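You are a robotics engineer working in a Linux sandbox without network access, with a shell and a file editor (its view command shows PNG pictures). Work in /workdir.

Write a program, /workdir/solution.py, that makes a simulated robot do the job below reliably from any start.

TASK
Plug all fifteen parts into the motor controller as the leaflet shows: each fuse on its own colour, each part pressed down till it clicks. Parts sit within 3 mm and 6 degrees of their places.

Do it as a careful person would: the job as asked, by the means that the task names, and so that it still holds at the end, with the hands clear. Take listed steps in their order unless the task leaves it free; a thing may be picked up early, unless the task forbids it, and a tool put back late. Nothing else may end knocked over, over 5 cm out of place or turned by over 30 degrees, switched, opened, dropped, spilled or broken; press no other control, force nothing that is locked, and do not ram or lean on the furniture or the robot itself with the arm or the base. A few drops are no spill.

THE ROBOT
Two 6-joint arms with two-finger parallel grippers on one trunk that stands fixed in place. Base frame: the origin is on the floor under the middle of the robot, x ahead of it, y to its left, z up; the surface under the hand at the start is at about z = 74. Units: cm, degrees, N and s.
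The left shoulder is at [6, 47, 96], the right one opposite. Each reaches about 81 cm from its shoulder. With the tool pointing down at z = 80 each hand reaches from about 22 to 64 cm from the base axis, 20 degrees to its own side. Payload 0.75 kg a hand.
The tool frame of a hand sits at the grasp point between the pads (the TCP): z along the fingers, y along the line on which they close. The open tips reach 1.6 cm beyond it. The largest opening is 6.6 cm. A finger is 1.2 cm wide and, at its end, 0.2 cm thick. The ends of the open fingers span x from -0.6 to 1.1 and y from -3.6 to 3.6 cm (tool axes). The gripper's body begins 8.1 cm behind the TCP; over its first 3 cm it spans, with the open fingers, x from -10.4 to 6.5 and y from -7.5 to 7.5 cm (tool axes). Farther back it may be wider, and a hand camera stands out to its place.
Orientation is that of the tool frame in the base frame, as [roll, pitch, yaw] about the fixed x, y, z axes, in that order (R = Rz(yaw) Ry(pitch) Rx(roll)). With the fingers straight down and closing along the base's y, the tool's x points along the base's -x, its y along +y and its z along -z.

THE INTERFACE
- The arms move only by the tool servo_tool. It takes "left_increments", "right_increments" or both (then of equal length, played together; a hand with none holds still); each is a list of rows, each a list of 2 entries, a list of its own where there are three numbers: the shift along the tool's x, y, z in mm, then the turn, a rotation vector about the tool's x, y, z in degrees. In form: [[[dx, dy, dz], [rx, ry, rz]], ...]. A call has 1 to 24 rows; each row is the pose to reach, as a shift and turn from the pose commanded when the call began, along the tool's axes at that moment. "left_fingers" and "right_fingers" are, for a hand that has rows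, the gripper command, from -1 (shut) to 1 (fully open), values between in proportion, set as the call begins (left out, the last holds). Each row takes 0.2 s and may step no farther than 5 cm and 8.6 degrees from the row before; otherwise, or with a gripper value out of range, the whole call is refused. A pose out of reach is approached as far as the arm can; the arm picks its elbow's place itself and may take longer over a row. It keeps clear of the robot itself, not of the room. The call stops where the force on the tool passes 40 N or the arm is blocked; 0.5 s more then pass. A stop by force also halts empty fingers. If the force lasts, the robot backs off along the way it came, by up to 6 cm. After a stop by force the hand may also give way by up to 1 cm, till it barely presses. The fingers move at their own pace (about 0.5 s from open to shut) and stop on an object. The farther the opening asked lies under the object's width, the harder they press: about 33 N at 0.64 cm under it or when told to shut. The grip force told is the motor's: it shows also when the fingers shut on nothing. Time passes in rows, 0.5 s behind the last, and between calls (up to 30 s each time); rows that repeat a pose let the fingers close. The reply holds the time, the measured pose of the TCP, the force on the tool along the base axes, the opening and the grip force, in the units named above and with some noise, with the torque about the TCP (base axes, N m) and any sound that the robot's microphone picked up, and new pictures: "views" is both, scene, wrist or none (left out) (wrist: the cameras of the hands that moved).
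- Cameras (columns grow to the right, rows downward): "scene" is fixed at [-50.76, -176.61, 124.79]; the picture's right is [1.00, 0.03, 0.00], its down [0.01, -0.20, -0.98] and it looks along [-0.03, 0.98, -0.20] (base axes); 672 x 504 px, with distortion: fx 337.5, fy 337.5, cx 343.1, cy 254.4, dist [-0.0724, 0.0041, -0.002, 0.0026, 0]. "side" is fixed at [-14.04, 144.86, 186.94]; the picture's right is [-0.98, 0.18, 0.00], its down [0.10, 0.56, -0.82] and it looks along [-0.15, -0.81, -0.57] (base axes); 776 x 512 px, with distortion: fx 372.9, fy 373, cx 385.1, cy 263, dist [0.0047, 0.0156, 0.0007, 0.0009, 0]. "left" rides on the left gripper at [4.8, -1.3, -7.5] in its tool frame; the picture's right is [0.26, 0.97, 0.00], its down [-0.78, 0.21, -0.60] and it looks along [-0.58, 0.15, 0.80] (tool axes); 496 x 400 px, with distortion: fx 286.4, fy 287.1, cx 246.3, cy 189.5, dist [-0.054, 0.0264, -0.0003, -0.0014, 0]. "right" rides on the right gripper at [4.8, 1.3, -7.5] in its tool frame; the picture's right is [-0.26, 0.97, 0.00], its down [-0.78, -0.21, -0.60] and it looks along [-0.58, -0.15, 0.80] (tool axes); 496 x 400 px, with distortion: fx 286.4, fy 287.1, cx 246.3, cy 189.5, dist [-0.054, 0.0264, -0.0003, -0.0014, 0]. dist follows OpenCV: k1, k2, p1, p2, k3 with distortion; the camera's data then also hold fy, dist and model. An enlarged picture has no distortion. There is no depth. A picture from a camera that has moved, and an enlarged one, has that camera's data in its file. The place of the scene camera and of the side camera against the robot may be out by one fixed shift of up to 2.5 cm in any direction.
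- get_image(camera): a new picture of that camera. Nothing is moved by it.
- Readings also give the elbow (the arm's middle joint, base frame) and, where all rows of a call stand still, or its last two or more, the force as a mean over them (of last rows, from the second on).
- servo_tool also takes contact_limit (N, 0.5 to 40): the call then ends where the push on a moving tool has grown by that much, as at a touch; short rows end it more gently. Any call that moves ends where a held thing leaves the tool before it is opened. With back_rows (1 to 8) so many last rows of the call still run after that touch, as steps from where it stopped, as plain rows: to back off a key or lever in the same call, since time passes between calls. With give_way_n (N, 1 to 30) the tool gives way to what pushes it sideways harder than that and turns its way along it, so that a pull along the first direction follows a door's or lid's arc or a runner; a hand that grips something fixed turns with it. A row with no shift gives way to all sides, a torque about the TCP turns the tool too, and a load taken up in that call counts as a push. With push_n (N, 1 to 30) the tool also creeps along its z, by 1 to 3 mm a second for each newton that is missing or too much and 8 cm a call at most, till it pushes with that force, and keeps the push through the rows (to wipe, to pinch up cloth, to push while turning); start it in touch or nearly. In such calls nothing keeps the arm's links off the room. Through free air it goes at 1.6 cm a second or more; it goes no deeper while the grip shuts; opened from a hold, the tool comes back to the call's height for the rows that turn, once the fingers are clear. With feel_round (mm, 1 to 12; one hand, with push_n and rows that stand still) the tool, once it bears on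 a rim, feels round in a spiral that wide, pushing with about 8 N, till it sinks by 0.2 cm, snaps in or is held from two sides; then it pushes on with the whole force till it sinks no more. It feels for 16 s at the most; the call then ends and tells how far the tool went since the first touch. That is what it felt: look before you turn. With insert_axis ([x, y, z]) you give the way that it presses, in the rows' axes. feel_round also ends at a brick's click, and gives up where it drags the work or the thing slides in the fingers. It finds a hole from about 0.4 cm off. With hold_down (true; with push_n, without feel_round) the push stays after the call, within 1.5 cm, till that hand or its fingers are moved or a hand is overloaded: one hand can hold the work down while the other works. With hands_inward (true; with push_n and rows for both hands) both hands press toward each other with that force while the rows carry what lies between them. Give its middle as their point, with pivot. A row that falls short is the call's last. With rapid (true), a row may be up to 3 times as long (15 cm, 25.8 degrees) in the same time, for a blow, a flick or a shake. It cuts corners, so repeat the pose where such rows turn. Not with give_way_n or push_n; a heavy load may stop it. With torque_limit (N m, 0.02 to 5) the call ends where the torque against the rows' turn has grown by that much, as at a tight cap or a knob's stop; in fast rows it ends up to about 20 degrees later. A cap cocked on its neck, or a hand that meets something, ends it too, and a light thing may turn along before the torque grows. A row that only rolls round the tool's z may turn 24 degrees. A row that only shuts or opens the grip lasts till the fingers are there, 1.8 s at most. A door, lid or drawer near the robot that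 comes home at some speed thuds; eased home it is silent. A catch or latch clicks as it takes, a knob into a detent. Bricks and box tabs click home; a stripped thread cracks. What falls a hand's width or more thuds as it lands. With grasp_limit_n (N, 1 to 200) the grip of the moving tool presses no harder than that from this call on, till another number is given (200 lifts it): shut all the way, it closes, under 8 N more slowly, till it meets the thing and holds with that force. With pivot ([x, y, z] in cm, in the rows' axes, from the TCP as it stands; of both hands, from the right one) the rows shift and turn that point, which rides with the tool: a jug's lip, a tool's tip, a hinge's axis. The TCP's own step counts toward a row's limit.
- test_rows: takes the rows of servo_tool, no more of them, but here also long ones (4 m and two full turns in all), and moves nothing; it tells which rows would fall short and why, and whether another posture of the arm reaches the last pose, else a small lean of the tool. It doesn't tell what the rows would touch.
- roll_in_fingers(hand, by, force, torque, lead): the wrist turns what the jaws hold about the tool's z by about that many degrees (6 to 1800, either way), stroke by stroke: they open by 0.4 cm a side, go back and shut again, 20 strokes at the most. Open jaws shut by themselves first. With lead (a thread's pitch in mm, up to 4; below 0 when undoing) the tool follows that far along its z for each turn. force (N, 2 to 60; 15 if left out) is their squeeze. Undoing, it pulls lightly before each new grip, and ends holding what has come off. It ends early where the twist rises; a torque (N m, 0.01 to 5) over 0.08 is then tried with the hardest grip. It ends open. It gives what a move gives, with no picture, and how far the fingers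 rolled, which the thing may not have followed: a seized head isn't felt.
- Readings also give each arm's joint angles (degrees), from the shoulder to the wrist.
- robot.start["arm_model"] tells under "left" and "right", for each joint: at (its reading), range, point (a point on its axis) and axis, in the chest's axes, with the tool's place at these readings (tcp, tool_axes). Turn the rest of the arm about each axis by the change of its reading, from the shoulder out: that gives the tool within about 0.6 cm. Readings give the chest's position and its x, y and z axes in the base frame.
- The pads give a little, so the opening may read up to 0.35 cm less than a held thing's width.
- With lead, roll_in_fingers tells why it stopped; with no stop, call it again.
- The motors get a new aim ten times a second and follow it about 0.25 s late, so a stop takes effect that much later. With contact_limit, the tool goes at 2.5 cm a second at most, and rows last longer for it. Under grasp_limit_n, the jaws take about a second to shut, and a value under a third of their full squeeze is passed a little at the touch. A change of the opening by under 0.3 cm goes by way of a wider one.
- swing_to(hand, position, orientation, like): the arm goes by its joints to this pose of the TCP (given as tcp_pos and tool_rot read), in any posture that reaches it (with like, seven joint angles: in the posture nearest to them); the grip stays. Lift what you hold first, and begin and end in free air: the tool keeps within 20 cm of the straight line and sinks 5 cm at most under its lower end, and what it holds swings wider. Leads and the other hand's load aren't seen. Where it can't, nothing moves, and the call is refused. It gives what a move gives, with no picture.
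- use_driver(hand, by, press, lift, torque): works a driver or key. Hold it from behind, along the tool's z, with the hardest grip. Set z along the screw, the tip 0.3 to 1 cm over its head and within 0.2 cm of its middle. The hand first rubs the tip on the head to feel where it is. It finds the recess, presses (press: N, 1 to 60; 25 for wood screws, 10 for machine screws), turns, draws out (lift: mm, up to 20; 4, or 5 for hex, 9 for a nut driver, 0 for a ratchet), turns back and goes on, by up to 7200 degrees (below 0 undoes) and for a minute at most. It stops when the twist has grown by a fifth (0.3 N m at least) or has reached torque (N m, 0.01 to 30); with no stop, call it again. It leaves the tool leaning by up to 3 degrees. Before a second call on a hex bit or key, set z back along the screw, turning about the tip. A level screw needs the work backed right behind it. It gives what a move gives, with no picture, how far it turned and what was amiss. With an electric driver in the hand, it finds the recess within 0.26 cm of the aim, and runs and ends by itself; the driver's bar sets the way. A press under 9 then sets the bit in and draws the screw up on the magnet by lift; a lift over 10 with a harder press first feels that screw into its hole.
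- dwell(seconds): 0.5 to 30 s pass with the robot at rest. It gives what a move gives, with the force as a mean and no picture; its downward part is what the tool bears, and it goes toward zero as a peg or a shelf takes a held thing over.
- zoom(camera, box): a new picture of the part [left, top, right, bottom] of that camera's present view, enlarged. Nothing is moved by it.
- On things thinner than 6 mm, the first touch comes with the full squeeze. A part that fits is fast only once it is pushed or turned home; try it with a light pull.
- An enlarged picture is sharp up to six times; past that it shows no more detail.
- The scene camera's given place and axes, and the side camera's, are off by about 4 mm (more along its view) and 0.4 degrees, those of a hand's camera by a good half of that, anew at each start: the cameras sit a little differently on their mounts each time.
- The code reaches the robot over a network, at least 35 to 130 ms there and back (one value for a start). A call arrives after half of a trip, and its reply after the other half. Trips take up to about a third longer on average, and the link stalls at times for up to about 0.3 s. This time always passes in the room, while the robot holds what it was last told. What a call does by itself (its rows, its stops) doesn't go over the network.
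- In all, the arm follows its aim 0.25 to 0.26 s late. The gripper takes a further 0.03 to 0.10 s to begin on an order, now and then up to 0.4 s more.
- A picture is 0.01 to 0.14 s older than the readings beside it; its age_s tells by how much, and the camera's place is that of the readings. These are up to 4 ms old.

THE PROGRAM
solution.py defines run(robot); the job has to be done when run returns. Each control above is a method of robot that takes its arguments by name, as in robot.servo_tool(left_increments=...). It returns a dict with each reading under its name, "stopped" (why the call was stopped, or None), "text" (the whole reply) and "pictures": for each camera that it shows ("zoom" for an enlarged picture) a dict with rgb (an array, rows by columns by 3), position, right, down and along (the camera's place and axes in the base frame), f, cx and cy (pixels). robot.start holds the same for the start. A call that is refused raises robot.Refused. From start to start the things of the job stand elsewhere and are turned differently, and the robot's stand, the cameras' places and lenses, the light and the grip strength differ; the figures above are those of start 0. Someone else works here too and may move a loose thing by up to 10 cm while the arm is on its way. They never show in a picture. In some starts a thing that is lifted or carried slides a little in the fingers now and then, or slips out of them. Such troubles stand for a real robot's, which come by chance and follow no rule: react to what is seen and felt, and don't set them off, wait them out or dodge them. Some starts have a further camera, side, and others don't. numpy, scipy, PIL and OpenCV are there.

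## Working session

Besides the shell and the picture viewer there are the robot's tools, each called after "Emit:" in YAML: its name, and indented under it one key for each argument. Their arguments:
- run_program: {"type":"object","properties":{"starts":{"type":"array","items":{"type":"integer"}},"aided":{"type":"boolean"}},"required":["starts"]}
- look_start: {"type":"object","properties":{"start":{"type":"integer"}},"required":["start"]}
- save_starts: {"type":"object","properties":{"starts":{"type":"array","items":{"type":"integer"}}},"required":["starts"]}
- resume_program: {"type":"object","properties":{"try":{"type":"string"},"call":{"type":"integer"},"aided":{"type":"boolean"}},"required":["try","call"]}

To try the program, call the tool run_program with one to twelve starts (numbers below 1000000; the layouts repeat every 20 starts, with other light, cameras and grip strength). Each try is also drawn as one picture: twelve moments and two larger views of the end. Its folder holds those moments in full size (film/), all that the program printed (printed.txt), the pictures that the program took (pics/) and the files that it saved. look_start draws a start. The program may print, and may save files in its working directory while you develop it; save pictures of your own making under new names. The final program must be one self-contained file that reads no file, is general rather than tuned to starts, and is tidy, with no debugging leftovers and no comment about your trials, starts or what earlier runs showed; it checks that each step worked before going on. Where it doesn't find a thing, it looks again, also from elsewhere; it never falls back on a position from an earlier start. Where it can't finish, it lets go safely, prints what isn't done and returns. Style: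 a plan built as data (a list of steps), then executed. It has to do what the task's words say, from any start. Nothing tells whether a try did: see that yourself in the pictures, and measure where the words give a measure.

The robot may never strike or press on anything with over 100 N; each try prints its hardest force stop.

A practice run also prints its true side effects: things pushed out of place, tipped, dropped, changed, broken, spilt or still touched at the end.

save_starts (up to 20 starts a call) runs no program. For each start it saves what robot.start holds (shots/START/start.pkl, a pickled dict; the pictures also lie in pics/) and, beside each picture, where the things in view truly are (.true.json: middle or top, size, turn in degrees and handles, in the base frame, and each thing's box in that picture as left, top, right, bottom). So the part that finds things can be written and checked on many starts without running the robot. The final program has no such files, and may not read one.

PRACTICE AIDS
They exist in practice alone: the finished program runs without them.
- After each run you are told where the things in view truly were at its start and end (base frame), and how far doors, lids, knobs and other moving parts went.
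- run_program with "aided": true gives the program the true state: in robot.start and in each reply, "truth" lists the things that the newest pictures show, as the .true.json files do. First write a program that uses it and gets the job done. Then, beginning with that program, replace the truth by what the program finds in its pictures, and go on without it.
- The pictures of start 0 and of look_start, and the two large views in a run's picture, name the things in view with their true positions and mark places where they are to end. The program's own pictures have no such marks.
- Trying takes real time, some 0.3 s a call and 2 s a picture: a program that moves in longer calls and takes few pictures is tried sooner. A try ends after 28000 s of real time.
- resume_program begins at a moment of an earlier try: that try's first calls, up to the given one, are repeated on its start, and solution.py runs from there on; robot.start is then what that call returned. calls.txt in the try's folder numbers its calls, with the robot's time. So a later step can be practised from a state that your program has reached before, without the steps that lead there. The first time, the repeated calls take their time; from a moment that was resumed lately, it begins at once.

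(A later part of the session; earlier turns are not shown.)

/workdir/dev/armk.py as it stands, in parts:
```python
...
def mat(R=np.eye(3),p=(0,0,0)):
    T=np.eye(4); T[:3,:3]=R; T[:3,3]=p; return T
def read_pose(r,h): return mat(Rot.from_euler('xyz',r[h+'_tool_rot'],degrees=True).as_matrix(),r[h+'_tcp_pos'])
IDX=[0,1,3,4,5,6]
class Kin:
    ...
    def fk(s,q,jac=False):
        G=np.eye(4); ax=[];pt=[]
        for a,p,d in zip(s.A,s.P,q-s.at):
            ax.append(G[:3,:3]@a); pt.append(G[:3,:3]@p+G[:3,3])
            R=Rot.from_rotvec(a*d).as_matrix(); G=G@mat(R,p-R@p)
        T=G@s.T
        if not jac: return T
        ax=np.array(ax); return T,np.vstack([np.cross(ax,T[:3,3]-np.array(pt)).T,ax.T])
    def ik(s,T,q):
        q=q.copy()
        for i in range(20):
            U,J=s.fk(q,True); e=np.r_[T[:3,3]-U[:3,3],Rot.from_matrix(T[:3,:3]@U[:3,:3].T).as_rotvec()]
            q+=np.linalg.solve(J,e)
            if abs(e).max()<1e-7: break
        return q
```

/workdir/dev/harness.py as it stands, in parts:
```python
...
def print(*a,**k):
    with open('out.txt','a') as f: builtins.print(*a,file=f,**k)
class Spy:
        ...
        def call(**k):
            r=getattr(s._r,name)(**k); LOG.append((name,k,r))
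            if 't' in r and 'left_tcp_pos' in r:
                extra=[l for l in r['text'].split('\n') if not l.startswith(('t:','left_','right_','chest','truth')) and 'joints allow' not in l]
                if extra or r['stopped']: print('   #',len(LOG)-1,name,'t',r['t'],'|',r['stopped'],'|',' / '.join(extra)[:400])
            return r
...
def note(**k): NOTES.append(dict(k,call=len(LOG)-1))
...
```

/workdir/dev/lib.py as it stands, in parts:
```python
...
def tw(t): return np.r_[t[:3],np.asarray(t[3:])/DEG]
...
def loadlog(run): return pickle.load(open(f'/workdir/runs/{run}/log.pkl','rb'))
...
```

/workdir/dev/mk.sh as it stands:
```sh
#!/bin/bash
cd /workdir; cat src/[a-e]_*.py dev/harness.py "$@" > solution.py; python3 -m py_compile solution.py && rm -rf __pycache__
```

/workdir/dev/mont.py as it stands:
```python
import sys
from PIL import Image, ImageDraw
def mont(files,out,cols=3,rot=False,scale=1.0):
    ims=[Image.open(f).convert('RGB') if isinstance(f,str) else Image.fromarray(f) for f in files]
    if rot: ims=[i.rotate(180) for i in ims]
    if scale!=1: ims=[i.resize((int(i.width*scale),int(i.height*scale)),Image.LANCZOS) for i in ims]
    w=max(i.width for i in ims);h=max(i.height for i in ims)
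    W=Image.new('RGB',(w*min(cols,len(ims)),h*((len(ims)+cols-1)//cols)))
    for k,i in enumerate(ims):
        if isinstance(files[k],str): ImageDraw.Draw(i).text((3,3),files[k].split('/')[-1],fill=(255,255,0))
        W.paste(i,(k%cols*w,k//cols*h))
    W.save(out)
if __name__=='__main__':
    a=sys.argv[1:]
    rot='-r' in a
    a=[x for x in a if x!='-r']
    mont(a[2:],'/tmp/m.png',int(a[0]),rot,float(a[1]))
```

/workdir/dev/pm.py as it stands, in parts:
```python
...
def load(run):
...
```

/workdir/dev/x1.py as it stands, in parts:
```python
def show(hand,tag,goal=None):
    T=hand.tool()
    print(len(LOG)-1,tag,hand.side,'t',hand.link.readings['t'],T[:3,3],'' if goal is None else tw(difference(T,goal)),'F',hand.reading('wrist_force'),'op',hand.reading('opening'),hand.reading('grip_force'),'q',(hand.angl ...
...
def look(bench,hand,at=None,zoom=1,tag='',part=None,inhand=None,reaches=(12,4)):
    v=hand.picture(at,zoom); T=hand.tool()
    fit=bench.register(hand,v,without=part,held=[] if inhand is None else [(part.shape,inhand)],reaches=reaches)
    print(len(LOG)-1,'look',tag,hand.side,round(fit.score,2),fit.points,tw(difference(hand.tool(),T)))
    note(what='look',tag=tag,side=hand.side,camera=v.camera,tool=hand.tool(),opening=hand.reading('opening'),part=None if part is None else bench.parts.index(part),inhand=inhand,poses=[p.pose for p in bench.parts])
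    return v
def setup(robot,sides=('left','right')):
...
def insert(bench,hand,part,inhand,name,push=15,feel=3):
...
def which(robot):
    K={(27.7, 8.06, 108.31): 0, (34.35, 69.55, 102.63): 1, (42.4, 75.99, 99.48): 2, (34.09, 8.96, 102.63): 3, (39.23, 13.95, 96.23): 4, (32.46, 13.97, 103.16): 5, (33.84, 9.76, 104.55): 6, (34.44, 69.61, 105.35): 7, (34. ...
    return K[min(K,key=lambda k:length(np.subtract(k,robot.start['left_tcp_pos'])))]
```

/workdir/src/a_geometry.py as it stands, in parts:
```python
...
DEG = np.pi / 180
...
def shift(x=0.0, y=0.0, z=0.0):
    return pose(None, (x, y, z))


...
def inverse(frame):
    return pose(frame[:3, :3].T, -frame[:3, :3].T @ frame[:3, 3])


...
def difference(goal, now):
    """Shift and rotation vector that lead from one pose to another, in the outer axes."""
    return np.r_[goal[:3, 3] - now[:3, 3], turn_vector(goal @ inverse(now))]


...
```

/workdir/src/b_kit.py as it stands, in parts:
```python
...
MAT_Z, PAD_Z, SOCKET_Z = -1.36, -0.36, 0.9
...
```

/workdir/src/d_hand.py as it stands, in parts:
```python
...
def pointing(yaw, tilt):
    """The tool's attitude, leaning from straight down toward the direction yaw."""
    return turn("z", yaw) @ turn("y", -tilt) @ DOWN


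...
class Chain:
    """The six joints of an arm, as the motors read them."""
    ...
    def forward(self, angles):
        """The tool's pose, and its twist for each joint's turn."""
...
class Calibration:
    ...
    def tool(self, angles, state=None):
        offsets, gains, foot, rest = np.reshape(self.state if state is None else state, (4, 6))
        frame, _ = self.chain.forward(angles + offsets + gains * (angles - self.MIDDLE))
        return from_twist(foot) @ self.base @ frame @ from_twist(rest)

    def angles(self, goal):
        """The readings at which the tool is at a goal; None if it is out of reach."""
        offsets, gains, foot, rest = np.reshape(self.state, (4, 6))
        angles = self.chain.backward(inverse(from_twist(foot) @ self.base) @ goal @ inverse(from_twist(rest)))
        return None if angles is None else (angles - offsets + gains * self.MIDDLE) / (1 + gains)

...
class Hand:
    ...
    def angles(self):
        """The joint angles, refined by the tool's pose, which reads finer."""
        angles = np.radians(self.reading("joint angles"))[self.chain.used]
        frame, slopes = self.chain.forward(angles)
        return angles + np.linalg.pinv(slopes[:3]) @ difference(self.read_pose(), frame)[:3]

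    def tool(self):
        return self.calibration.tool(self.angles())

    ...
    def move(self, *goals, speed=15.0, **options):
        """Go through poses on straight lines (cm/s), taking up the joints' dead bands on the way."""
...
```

View /tmp/m.png

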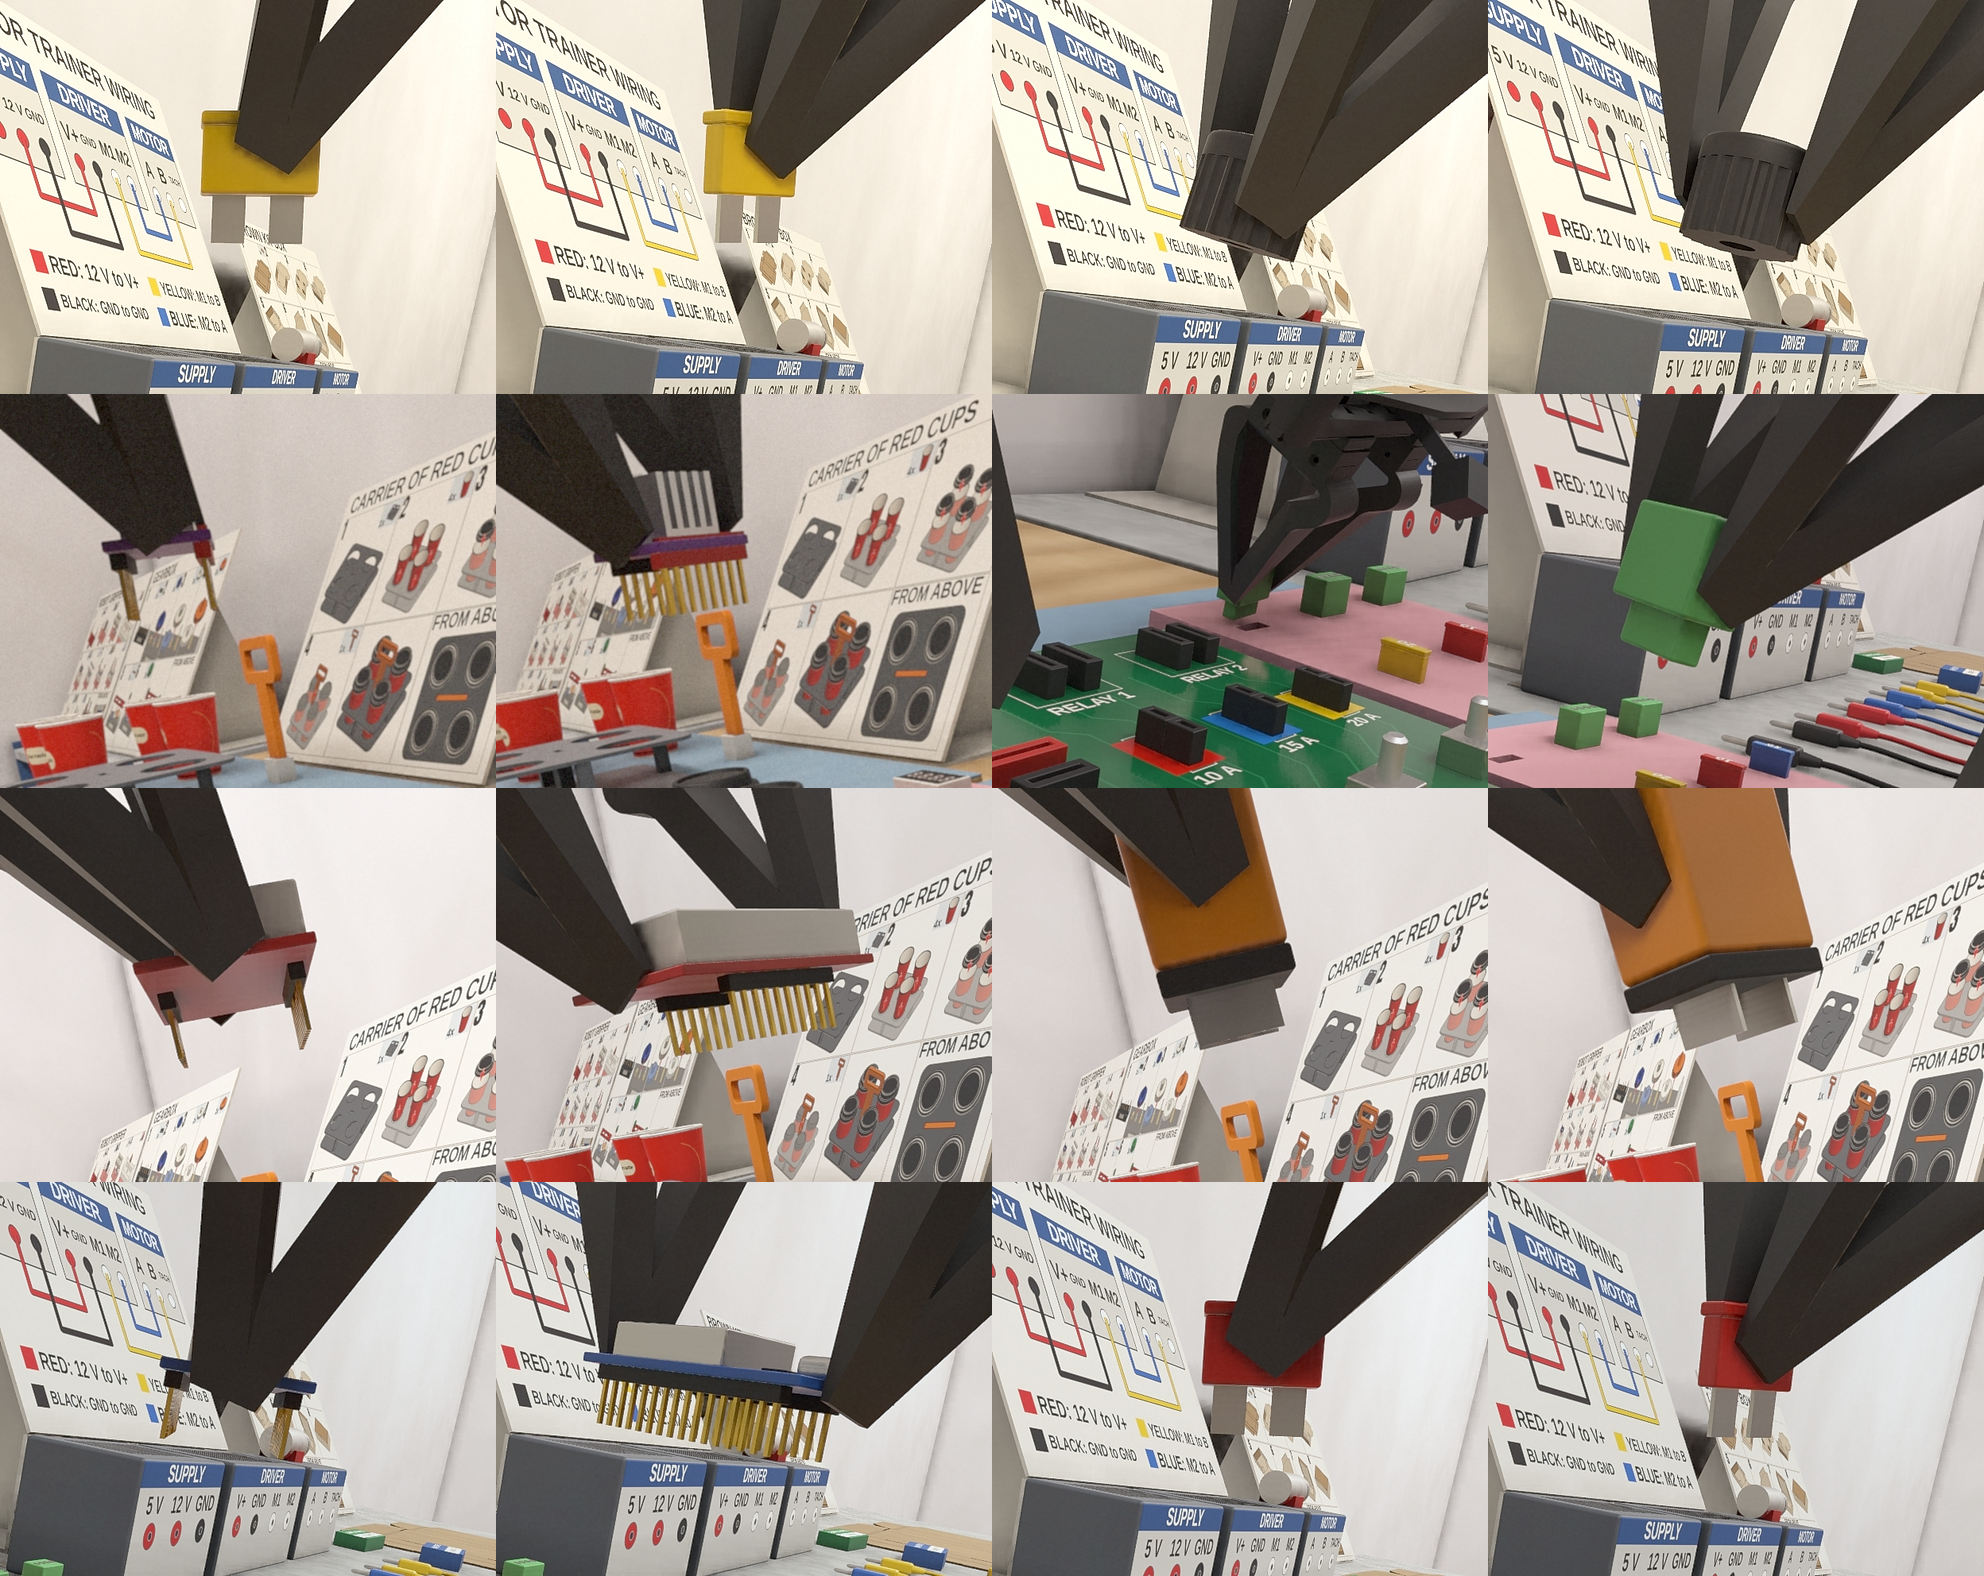

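```bash
cd /workdir && cat > /tmp/an.py <<'EOF'
import sys,pickle; sys.path.insert(0,'dev')
from armk import *
np.set_printoptions(precision=2,suppress=True,linewidth=200)
L=pickle.load(open('runs/007_start1/log.pkl','rb')); st=pickle.load(open('shots/1/start.pkl','rb')); h='left'; K=Kin(st,h)
for back in (0,10,13,16,18,20,22):
    C=None; D=[]
    for i,(n,k,r) in enumerate(L):
        if n=='swing_to': C=mat(Rot.from_euler('xyz',k['orientation'],degrees=True).as_matrix(),k['position'])
        elif C is not None:
            d,v=k[h+'_increments'][-1]; C=C@mat(Rot.from_rotvec(v,degrees=True).as_matrix(),np.array(d)/10)
        else: continue
        q=np.radians(r[h+'_joint angles'])[IDX]; qc=K.ik(C,q); T,J=K.fk(q,True); F=np.array(r[h+'_wrist_force'])
        tau=J.T@np.r_[F/100,r[h+'_wrist_torque']+np.cross(-T[:3,2]*back/100,F)]
        D.append(np.r_[i,np.degrees(qc-q),tau])
    D=np.array(D); m=(D[:,0]>=64)&(D[:,0]<=74)
    print(back,'sliding sd',D[m,8].std().round(2),'p5',np.percentile(D[:,7:],3,0),'p95',np.percentile(D[:,7:],97,0))
    if back==20:
        for j in range(6): print(j,np.polyfit(D[:,1+j],D[:,7+j],1),np.corrcoef(D[:,1+j],D[:,7+j])[0,1].round(2),'lag mean/sd',D[:,1+j].mean().round(2),D[:,1+j].std().round(2))
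        print(np.corrcoef(D[:,1:7].T))
EOF
python3 /tmp/an.py
cat > dev/e2.py <<'EOF'
def experiment(robot):
    n=which(robot); side='left' if n%2 else 'right'
    link,bench,hands=setup(robot,(side,)); h=hands[side]; rng=np.random.default_rng(n)
    for x,y,z,yaw,tilt in ((4.5,19.3,PAD_Z,0,32),(-11,3,MAT_Z,-20,15))[::1 if n<3 else -1][:1]:
        G=shift(x,h.sign*y,z)@pointing(h.sign*yaw,tilt)@shift(-.89,0,-1.6)
        h.move(shift(0,0,6)@G,opening=0); look(bench,h); h.move(shift(0,0,3)@G)
        q0=h.calibration.angles(shift(0,0,3)@G); C=h.chain.forward(q0)[0]
        link.call('swing_to',hand=side,position=list(map(float,C[:3,3])),orientation=list(map(float,Rotation.from_matrix(C[:3,:3]).as_euler('xyz',degrees=True))))
        def send(qs,tag):
            nonlocal C
            Ts=[h.chain.forward(q)[0] for q in qs]; h.send([h.read_pose()@inverse(C)@T for T in Ts]); C=Ts[-1]
            note(what='q',tag=tag,side=side,qc=qs[-1],q=h.angles(),tool=h.tool()); show(h,tag,G)
        for i in range(10): send([q0],'free1')
        for i in range(5): send([q0]*6,'free6')
        q1=h.calibration.angles(shift(0,0,.7)@G); send([q0+(q1-q0)*s for s in (.3,.6,1)],'touch')
        J=h.chain.forward(q1)[1]; K=np.array([2,2.5,4,1,1,1])/DEG
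        for F in (0,0,2,2,4,4,6,6,8,8,10,10,12,12,14,14,16,16,18,18,20,20,20,20,18,16,16,14,12,12,10,8,8,6,4,4,2,0,0,-2,-4,-4,-6,-8,-10):
            send([q1+J[2]*(-F)/100/K]*2,f'F{F}')
            if F in (0,10,20): look(bench,h,tag=f'F{F}')
            if link.readings['stopped']: break
EOF
dev/mk.sh dev/x1.py dev/e2.py
```

```text
0 sliding sd 0.8 p5 [-1.26 -1.36 -2.84 -0.13 -2.42 -0.08] p95 [1.42 2.79 3.26 0.25 1.95 0.1 ]
10 sliding sd 0.39 p5 [-0.86 -0.95 -1.81 -0.08 -1.21 -0.08] p95 [1.   3.26 2.22 0.15 0.82 0.1 ]
13 sliding sd 0.3 p5 [-0.74 -1.12 -1.51 -0.08 -0.8  -0.08] p95 [0.91 3.59 1.91 0.13 0.56 0.1 ]
16 sliding sd 0.26 p5 [-0.67 -1.15 -1.2  -0.08 -0.51 -0.08] p95 [0.79 3.82 1.63 0.11 0.31 0.1 ]
18 sliding sd 0.27 p5 [-0.63 -1.17 -1.04 -0.08 -0.38 -0.08] p95 [0.75 4.06 1.44 0.11 0.3  0.1 ]
20 sliding sd 0.3 p5 [-0.56 -1.34 -0.86 -0.1  -0.32 -0.08] p95 [0.68 4.3  1.32 0.11 0.32 0.1 ]
0 [-0.93  0.07] -0.22 lag mean/sd -0.03 0.08
1 [-3.07 -3.45] -0.88 lag mean/sd -1.33 0.37
2 [-0.33  0.02] -0.14 lag mean/sd -0.35 0.29
3 [0.02 0.01] 0.1 lag mean/sd -0.16 0.28
4 [0.14 0.04] 0.15 lag mean/sd -0.22 0.26
5 [-0.03  0.  ] -0.14 lag mean/sd 0.09 0.31
[[ 1.   -0.01  0.08 -0.04 -0.01  0.12]
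 [-0.01  1.   -0.23  0.09  0.12 -0.05]
 [ 0.08 -0.23  1.   -0.4  -0.67  0.33]
 [-0.04  0.09 -0.4   1.    0.32 -0.9 ]
 [-0.01  0.12 -0.67  0.32  1.   -0.28]
 [ 0.12 -0.05  0.33 -0.9  -0.28  1.  ]]
22 sliding sd 0.36 p5 [-0.51 -1.51 -0.69 -0.12 -0.53 -0.08] p95 [0.61 4.31 1.13 0.12 0.54 0.1 ]
```

Emit:
run_program:
  starts: [1,2,3]

```text
start 1: the program ran to its end; ended at 54 s after 52 calls; force stops 1, the hardest at 40 N; side effects: ctl board is still touched; picture: runs/010_start1/film.png
truly, at the start (base frame, cm): processor module middle [49.0, -24.3, 76.1], turned -90.0 degrees; display module middle [63.0, 24.5, 76.2], turned -90.0 degrees; terminal plug middle [63.0, -17.3, 76.5], turned -90.0 degrees; terminal plug middle [63.0, -22.6, 76.5], turned -90.0 degrees; terminal plug middle [63.0, -27.9, 76.5], turned -90.0 degrees; plug-in relay middle [49.0, 25.0, 77.3], turned -90.0 degrees; plug-in relay middle [49.0, 17.5, 77.3], turned -90.0 degrees; encoder knob middle [63.0, 17.0, 76.8], turned -90.0 degrees; encoder knob middle [49.0, -17.3, 76.8], turned -90.0 degrees; cup carrier middle [52.5, 59.5, 76.9], turned -90.0 degrees; red patch lead middle [44.8, -58.8, 74.3]; cup practice board middle [56.0, 61.0, 75.5], turned -90.0 degrees; red patch plug middle [54.9, -63.3, 74.6], turned -90.0 degrees; small black lid middle [47.5, 44.7, 75.8], turned -90.0 degrees; carrier handle middle [66.5, 59.5, 81.1], turned -90.0 degrees; red patch plug middle [54.9, -54.3, 74.6], turned -90.0 degrees
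truly, at the end (base frame, cm): processor module middle [49.0, -24.3, 76.1], turned -90.0 degrees; display module middle [63.0, 24.5, 76.2], turned -90.0 degrees; driver module middle [56.0, 26.9, 76.4], turned -90.0 degrees; driver module middle [56.0, 21.6, 76.4], turned -90.0 degrees; driver module middle [56.0, 16.3, 76.4], turned -90.0 degrees; terminal plug middle [63.0, -17.3, 76.5], turned -90.0 degrees; terminal plug middle [63.0, -22.6, 76.5], turned -90.0 degrees; terminal plug middle [63.0, -27.9, 76.5], turned -90.0 degrees; plug-in relay middle [49.0, 25.0, 77.3], turned -90.0 degrees; plug-in relay middle [49.0, 17.5, 77.3], turned -90.0 degrees; red fuse middle [56.0, -22.6, 76.2], turned -90.0 degrees; blue fuse middle [56.0, -27.9, 76.2], turned -90.0 degrees; encoder knob middle [63.0, 17.0, 76.8], turned -90.0 degrees; encoder knob middle [49.0, -17.3, 76.8], turned -90.0 degrees; small black lid middle [58.5, 35.6, 75.8], turned -90.0 degrees; controller kit board middle [56.0, -0.5, 75.0], turned -90.0 degrees
calls 53 real 94 cpu 2

start 2: the program ran to its end; ended at 83 s after 87 calls; force stops 0; side effects: none; picture: runs/010_start2/film.png
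truly, at the start (base frame, cm): processor module middle [49.0, -24.3, 76.1], turned -90.0 degrees; display module middle [63.0, 24.5, 76.2], turned -90.0 degrees; terminal plug middle [63.0, -17.3, 76.5], turned -90.0 degrees; terminal plug middle [63.0, -22.6, 76.5], turned -90.0 degrees; terminal plug middle [63.0, -27.9, 76.5], turned -90.0 degrees; plug-in relay middle [49.0, 25.0, 77.3], turned -90.0 degrees; plug-in relay middle [49.0, 17.5, 77.3], turned -90.0 degrees; red fuse middle [56.0, -22.6, 76.2], turned -90.0 degrees; blue fuse middle [56.0, -27.9, 76.2], turned -90.0 degrees; yellow fuse middle [56.0, -17.3, 76.2], turned -90.0 degrees; encoder knob middle [63.0, 17.0, 76.8], turned -90.0 degrees; encoder knob middle [49.0, -17.3, 76.8], turned -90.0 degrees; cup carrier middle [52.5, 59.5, 76.9], turned -90.0 degrees; cup practice board middle [56.0, 61.0, 75.5], turned -90.0 degrees; carrier handle middle [66.5, 59.5, 81.1], turned -90.0 degrees; small black lid middle [47.5, 44.7, 75.8], turned -90.0 degrees
truly, at the end (base frame, cm): processor module middle [49.0, -24.3, 76.1], turned -90.0 degrees; display module middle [63.0, 24.5, 76.2], turned -90.0 degrees; terminal plug middle [63.0, -17.3, 76.5], turned -90.0 degrees; terminal plug middle [63.0, -22.6, 76.5], turned -90.0 degrees; terminal plug middle [63.0, -27.9, 76.5], turned -90.0 degrees; plug-in relay middle [49.0, 25.0, 77.3], turned -90.0 degrees; plug-in relay middle [49.0, 17.5, 77.3], turned -90.0 degrees; red fuse middle [56.0, -22.6, 76.2], turned -90.0 degrees; blue fuse middle [56.0, -27.9, 76.2], turned -90.0 degrees; yellow fuse middle [56.0, -17.3, 76.2], turned -90.0 degrees; encoder knob middle [63.0, 17.0, 76.8], turned -90.0 degrees; controller main board middle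 [55.0, -0.5, 76.7], turned -90.0 degrees; controller kit board middle [56.0, -0.5, 75.0], turned -90.0 degrees; black patch plug middle [54.9, -39.8, 74.6], turned -90.0 degrees; small black lid middle [46.8, 35.4, 75.8], turned -90.0 degrees; black patch lead middle [44.8, -44.3, 74.3]
calls 88 real 171 cpu 3

start 3: the program ran to its end; ended at 57 s after 57 calls; force stops 1, the hardest at 40 N; side effects: none; picture: runs/010_start3/film.png
truly, at the start (base frame, cm): processor module middle [49.0, -24.3, 76.1], turned -90.0 degrees; display module middle [63.0, 24.5, 76.2], turned -90.0 degrees; driver module middle [56.0, 26.9, 76.4], turned -90.0 degrees; driver module middle [56.0, 21.6, 76.4], turned -90.0 degrees; driver module middle [56.0, 16.3, 76.4], turned -90.0 degrees; terminal plug middle [63.0, -17.3, 76.5], turned -90.0 degrees; terminal plug middle [63.0, -22.6, 76.5], turned -90.0 degrees; terminal plug middle [63.0, -27.9, 76.5], turned -90.0 degrees; plug-in relay middle [49.0, 25.0, 77.3], turned -90.0 degrees; plug-in relay middle [49.0, 17.5, 77.3], turned -90.0 degrees; red fuse middle [56.0, -22.6, 76.2], turned -90.0 degrees; blue fuse middle [56.0, -27.9, 76.2], turned -90.0 degrees; yellow fuse middle [56.0, -17.3, 76.2], turned -90.0 degrees; encoder knob middle [63.0, 17.0, 76.8], turned -90.0 degrees; encoder knob middle [49.0, -17.3, 76.8], turned -90.0 degrees; controller main board middle [55.0, -0.5, 76.7], turned -90.0 degrees
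truly, at the end (base frame, cm): processor module middle [49.0, -24.3, 76.1], turned -90.0 degrees; display module middle [63.0, 24.5, 76.2], turned -90.0 degrees; driver module middle [56.0, 26.9, 76.4], turned -90.0 degrees; driver module middle [56.0, 21.6, 76.4], turned -90.0 degrees; driver module middle [56.0, 16.3, 76.4], turned -90.0 degrees; terminal plug middle [63.0, -17.3, 76.5], turned -90.0 degrees; terminal plug middle [63.0, -22.6, 76.5], turned -90.0 degrees; terminal plug middle [63.0, -27.9, 76.5], turned -90.0 degrees; plug-in relay middle [49.0, 25.0, 77.3], turned -90.0 degrees; plug-in relay middle [49.0, 17.5, 77.3], turned -90.0 degrees; red fuse middle [56.0, -22.6, 76.2], turned -90.0 degrees; blue fuse middle [56.0, -27.9, 76.2], turned -90.0 degrees; encoder knob middle [63.0, 17.0, 76.8], turned -90.0 degrees; encoder knob middle [49.0, -17.3, 76.8], turned -90.0 degrees; controller main board middle [55.0, -0.5, 76.7], turned -90.0 degrees; controller kit board middle [56.0, -0.5, 75.0], turned -90.0 degrees
calls 58 real 89 cpu 2
```

```bash
cd /workdir && cat > /tmp/an2.py <<'EOF'
exec(open('/workdir/dev/lib.py').read())
for n in (1,2,3):
    L,N=loadlog(f'010_start{n}'); N=[x for x in N if x['what']=='q']; s=N[0]['side']; ch=Chain(L[0][2],s); print(n,s,N[-1]['q']/DEG)
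    for tag in ('free1','free6'):
        X=np.array([tw(difference(x['tool'],N[0]['tool'])) for x in N if x['tag']==tag]); print(tag,X.std(0),np.diff(X,axis=0).std(0))
    T0=[x for x in N if x['tag']=='F2'][0]['tool']
    for x in N[15::(1 if n==1 else 3)]:
        r=L[x['call']][2]; T,J=ch.forward(x['q']); F=np.array(r[s+'_wrist_force'])
        print(x['tag'].ljust(5),tw(difference(x['tool'],T0))[:3],(x['qc']-x['q'])/DEG,F,r[s+'_wrist_torque'])
    print('J z',J[2]/100)
EOF
python3 /tmp/an2.py; grep "look F" runs/010_start[123]/out.txt | cut -c15-
```

```text
1 left [ 34.51  49.51  72.94 -35.21  37.26  50.8 ]
free1 [0.02 0.03 0.06 0.05 0.07 0.01] [0.01 0.01 0.01 0.01 0.01 0.01]
free6 [0.03 0.02 0.06 0.04 0.07 0.01] [0.01 0.01 0.01 0.01 0.02 0.01]
touch [ 0.24 -0.01  0.1 ] [-0.03 -0.31 -0.25  0.03 -0.36 -0.24] [-0.7  0.   5.1] [0.11, 0.2, 0.17]
F0    [ 0.24 -0.01  0.06] [-0.04 -0.36 -0.24  0.13 -0.34 -0.24] [-1.5  0.8  4.7] [0.13, 0.19, 0.2]
F0    [-0.03 -0.01  0.03] [-0.05 -0.37 -0.27  0.12 -0.35 -0.24] [-1.2 -0.2  3.3] [0.14, 0.22, 0.17]
F2    [0. 0. 0.] [-0.04  0.09 -0.14  0.34 -0.1  -0.44] [-7.8  5.9  8.3] [-0.2, -0.15, -0.16]
F2    [ 0.01 -0.   -0.  ] [-0.04  0.06 -0.08  0.35 -0.16 -0.44] [-8.7  4.9  8.4] [-0.23, -0.14, -0.17]
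F4    [ 0.01  0.   -0.  ] [-0.04  0.55  0.09  0.46 -0.06 -0.25] [-6.9  3.8 12.5] [0.05, 0.01, 0.02]
F4    [ 0.01  0.   -0.  ] [-0.04  0.55  0.09  0.46 -0.06 -0.25] [-6.3  4.1 13.7] [-0.03, -0.02, 0.0]
F6    [ 0.03 -0.01  0.  ] [ 0.02  0.99  0.4   0.18 -0.02  0.55] [-10.4   6.1  17.9] [-0.01, 0.04, -0.1]
F6    [ 0.03 -0.01  0.  ] [ 0.01  0.98  0.43  0.17 -0.07  0.55] [-9.5  5.3 18.6] [-0.01, 0.01, -0.06]
F8    [ 0.05 -0.03 -0.  ] [-0.04  1.4   0.68  0.51 -0.04  0.45] [-13.2   9.6  21.9] [-0.38, -0.02, -0.14]
F8    [ 0.06 -0.03 -0.  ] [-0.03  1.38  0.72  0.5  -0.07  0.45] [-12.7   8.3  22.2] [-0.42, 0.0, -0.13]
F10   [ 0.05 -0.02  0.01] [-0.03  1.9   0.84  0.62  0.04  0.45] [-8.1  4.9 25.1] [-0.11, 0.24, 0.16]
F10   [ 0.01 -0.04  0.  ] [-0.02  1.89  0.85  0.63  0.06  0.45] [-8.8  5.5 26. ] [-0.16, 0.17, 0.1]
F12   [ 0.   -0.03  0.01] [-0.03  2.33  1.16  0.63 -0.08  0.35] [-14.3  10.1  29.1] [-0.38, 0.03, -0.05]
F12   [ 0.01 -0.03  0.01] [-0.03  2.32  1.18  0.64 -0.06  0.35] [-13.3   8.6  29.3] [-0.47, 0.01, -0.15]
F14   [ 0.02 -0.03  0.01] [-0.04  2.79  1.35  0.85  0.04  0.45] [-14.9   9.   32.2] [-0.38, -0.1, -0.19]
F14   [ 0.02 -0.03  0.02] [-0.04  2.81  1.35  0.85  0.03  0.45] [-13.5   8.1  32.8] [-0.37, -0.09, -0.2]
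F16   [ 0.06 -0.03 -0.02] [0.03 3.21 1.64 0.67 0.14 0.65] [ 5.9 -3.9 -0.2] [0.16, 0.05, 0.08]
J z [-0.   -0.6  -0.33 -0.06 -0.04  0.  ]
2 right [ 31.81  45.47  78.9  -30.2   30.21  56.  ]
free1 [0.01 0.02 0.04 0.05 0.05 0.03] [0.01 0.   0.01 0.02 0.01 0.03]
free6 [0.01 0.02 0.03 0.01 0.05 0.01] [0.01 0.   0.01 0.01 0.02 0.01]
touch [-0.05  0.03  0.11] [-0.19 -0.44  0.1  -0.64 -0.63  0.59] [-0.9 -0.4  5.6] [-0.15, 0.25, -0.14]
F2    [0. 0. 0.] [-0.18 -0.13  0.17  0.06 -0.1   0.09] [2.2 1.7 6.7] [-0.14, 0.27, -0.16]
F4    [ 0.01 -0.01 -0.02] [-0.18  0.4   0.07  0.65  0.46 -0.41] [1.4 2.7 9.9] [-0.19, -0.02, 0.06]
F8    [ 0.01 -0.01 -0.03] [-0.19  1.37  0.32  0.92  0.82 -0.11] [ 2.2  0.9 14.9] [-0.35, 0.02, -0.02]
F10   [-0.01 -0.04  0.02] [-0.15  1.83  0.52  0.79  0.98 -0.11] [ 1.8  2.8 21.1] [-0.38, 0.12, -0.01]
F14   [-0.01 -0.03  0.02] [-0.12  2.66  1.22  0.36  0.79  0.49] [-8.9 -5.8 26. ] [0.18, -0.28, 0.2]
F16   [ 0.01 -0.05  0.02] [-0.12  3.13  1.38  0.55  0.92  0.39] [-1.8 -1.2 30.6] [-0.02, 0.06, -0.1]
F20   [ 0.01 -0.05  0.  ] [-0.18  4.02  1.78  1.02  1.04 -0.01] [-5.3 -2.4 38. ] [-0.05, 0.0, -0.11]
F20   [-0.01 -0.03  0.02] [-0.18  4.    1.81  1.02  1.06 -0.01] [-5.3 -1.6 40.2] [0.11, -0.1, -0.01]
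F16   [-0.02 -0.03  0.06] [-0.3   3.08  1.4   1.45  0.71 -0.61] [ 6.4  4.4 28.6] [-0.13, 0.09, -0.07]
F12   [-0.04 -0.03  0.08] [-0.29  2.14  1.15  0.98  0.25 -0.41] [-5.4 -2.9 22. ] [0.06, -0.34, 0.22]
F8    [-0.02 -0.04  0.04] [-0.21  1.38  0.36  1.01  0.67 -0.41] [ 9.3  6.8 16.2] [-0.23, 0.22, -0.18]
F4    [-0.07 -0.05  0.07] [-0.1   0.54 -0.03  0.05  0.43  0.19] [3.4 4.6 9. ] [-0.28, 0.02, -0.03]
F0    [-0.05 -0.07  0.03] [-0.11 -0.4  -0.29 -0.22 -0.04  0.09] [-1.4 -0.1  4.6] [0.08, -0.03, 0.01]
F-4   [ 0.01 -0.09  0.09] [-0.1  -1.29 -0.74  0.01 -0.1  -0.01] [ 2.4  1.8 -4. ] [0.13, -0.05, -0.01]
F-10  [0.43 0.16 1.06] [-0.05 -2.   -0.93 -0.15 -0.17  0.09] [ 5.7  5.  -6.4] [-0.23, 0.16, -0.1]
J z [ 0.   -0.6  -0.34 -0.04 -0.07  0.  ]
3 left [51.07 50.2  67.96 -5.61 49.17 36.8 ]
free1 [0.02 0.04 0.06 0.07 0.05 0.01] [0.01 0.01 0.01 0.01 0.01 0.01]
free6 [0.01 0.01 0.04 0.03 0.03 0.01] [0.   0.01 0.01 0.01 0.01 0.01]
touch [ 0.48 -0.39  0.44] [ 0.09 -0.32 -0.22 -0.52 -0.07  0.47] [ 2.3 -2.9  3.9] [0.22, 0.22, 0.04]
F2    [0. 0. 0.] [ 0.08 -0.22 -0.35 -0.    0.33  0.27] [ 1.9 -2.4  2.1] [-0.07, 0.08, 0.05]
F4    [-0.05  0.05 -0.15] [ 0.07  0.14 -0.27  0.02  0.47  0.27] [0.9 0.  9.9] [0.24, 0.25, 0.02]
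F8    [-0.05  0.04 -0.17] [0.05 0.86 0.47 0.09 0.18 0.27] [-6.4  8.2 15.9] [-0.14, -0.12, -0.14]
F10   [-0.07  0.04 -0.08] [0.02 1.33 0.62 0.21 0.28 0.07] [-5.2  6.5 17.8] [-0.18, -0.12, -0.06]
F14   [-0.13 -0.03 -0.04] [-0.05  2.19  1.05  0.44  0.38  0.07] [-8.9  9.7 25.9] [-0.12, -0.12, -0.13]
F16   [-0.13 -0.03 -0.05] [-0.06  2.62  1.26  0.49  0.42 -0.03] [-4.7  5.8 30.1] [-0.04, -0.11, -0.16]
F20   [-0.11  0.16  0.03] [0.04 3.72 1.45 0.63 0.28 0.27] [-4.2  6.   2.3] [0.25, 0.1, -0.06]
J z [-0.   -0.58 -0.31 -0.01 -0.04  0.  ]
1/out.txt:33 look F0 left 0.65 438 [-0.25  0.   -0.01  0.31 -0.57  0.  ]
1/out.txt:35 look F0 left 0.66 443 [ 0.01  0.   -0.01  0.01 -0.05  0.01]
1/out.txt:45 look F10 left 0.66 446 [-0.04 -0.02 -0.01  0.02  0.    0.03]
1/out.txt:47 look F10 left 0.66 446 [-0.01 -0.   -0.    0.03 -0.01 -0.01]
2/out.txt:33 look F0 right 0.75 272 [-0.01 -0.06  0.02 -0.47 -0.02  0.16]
2/out.txt:35 look F0 right 0.74 267 [-0.    0.04 -0.    0.02 -0.03  0.03]
2/out.txt:45 look F10 right 0.74 272 [-0.02 -0.03  0.07 -0.04  0.02 -0.01]
2/out.txt:47 look F10 right 0.74 272 [-0.   -0.    0.    0.    0.01 -0.01]
2/out.txt:57 look F20 right 0.75 262 [-0.01  0.01  0.02  0.05 -0.06  0.01]
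2/out.txt:59 look F20 right 0.75 264 [-0.01  0.    0.   -0.01  0.01 -0.01]
2/out.txt:61 look F20 right 0.74 264 [-0.   -0.01  0.01 -0.02  0.01 -0.01]
2/out.txt:63 look F20 right 0.74 264 [ 0.    0.   -0.   -0.01 -0.    0.01]
2/out.txt:71 look F10 right 0.74 264 [ 0.02  0.01 -0.05  0.    0.03  0.01]
2/out.txt:79 look F0 right 0.74 265 [ 0.04 -0.02 -0.06  0.01  0.01 -0.02]
2/out.txt:81 look F0 right 0.75 265 [-0.   -0.    0.   -0.01  0.02 -0.01]
3/out.txt:33 look F0 left 0.93 50 [-0.4   0.22  0.04 -0.05 -0.44  0.45]
3/out.txt:35 look F0 left 0.95 47 [-0.06 -0.04  0.    0.02 -0.1   0.05]
3/out.txt:45 look F10 left 0.9 29 [-0.03  0.    0.09 -0.   -0.09  0.  ]
3/out.txt:47 look F10 left 0.95 31 [-0.05 -0.05  0.06 -0.27 -0.32 -0.03]
3/out.txt:57 look F20 left 0.96 31 [-0.03 -0.06 -0.02 -0.14 -0.09 -0.02]
```

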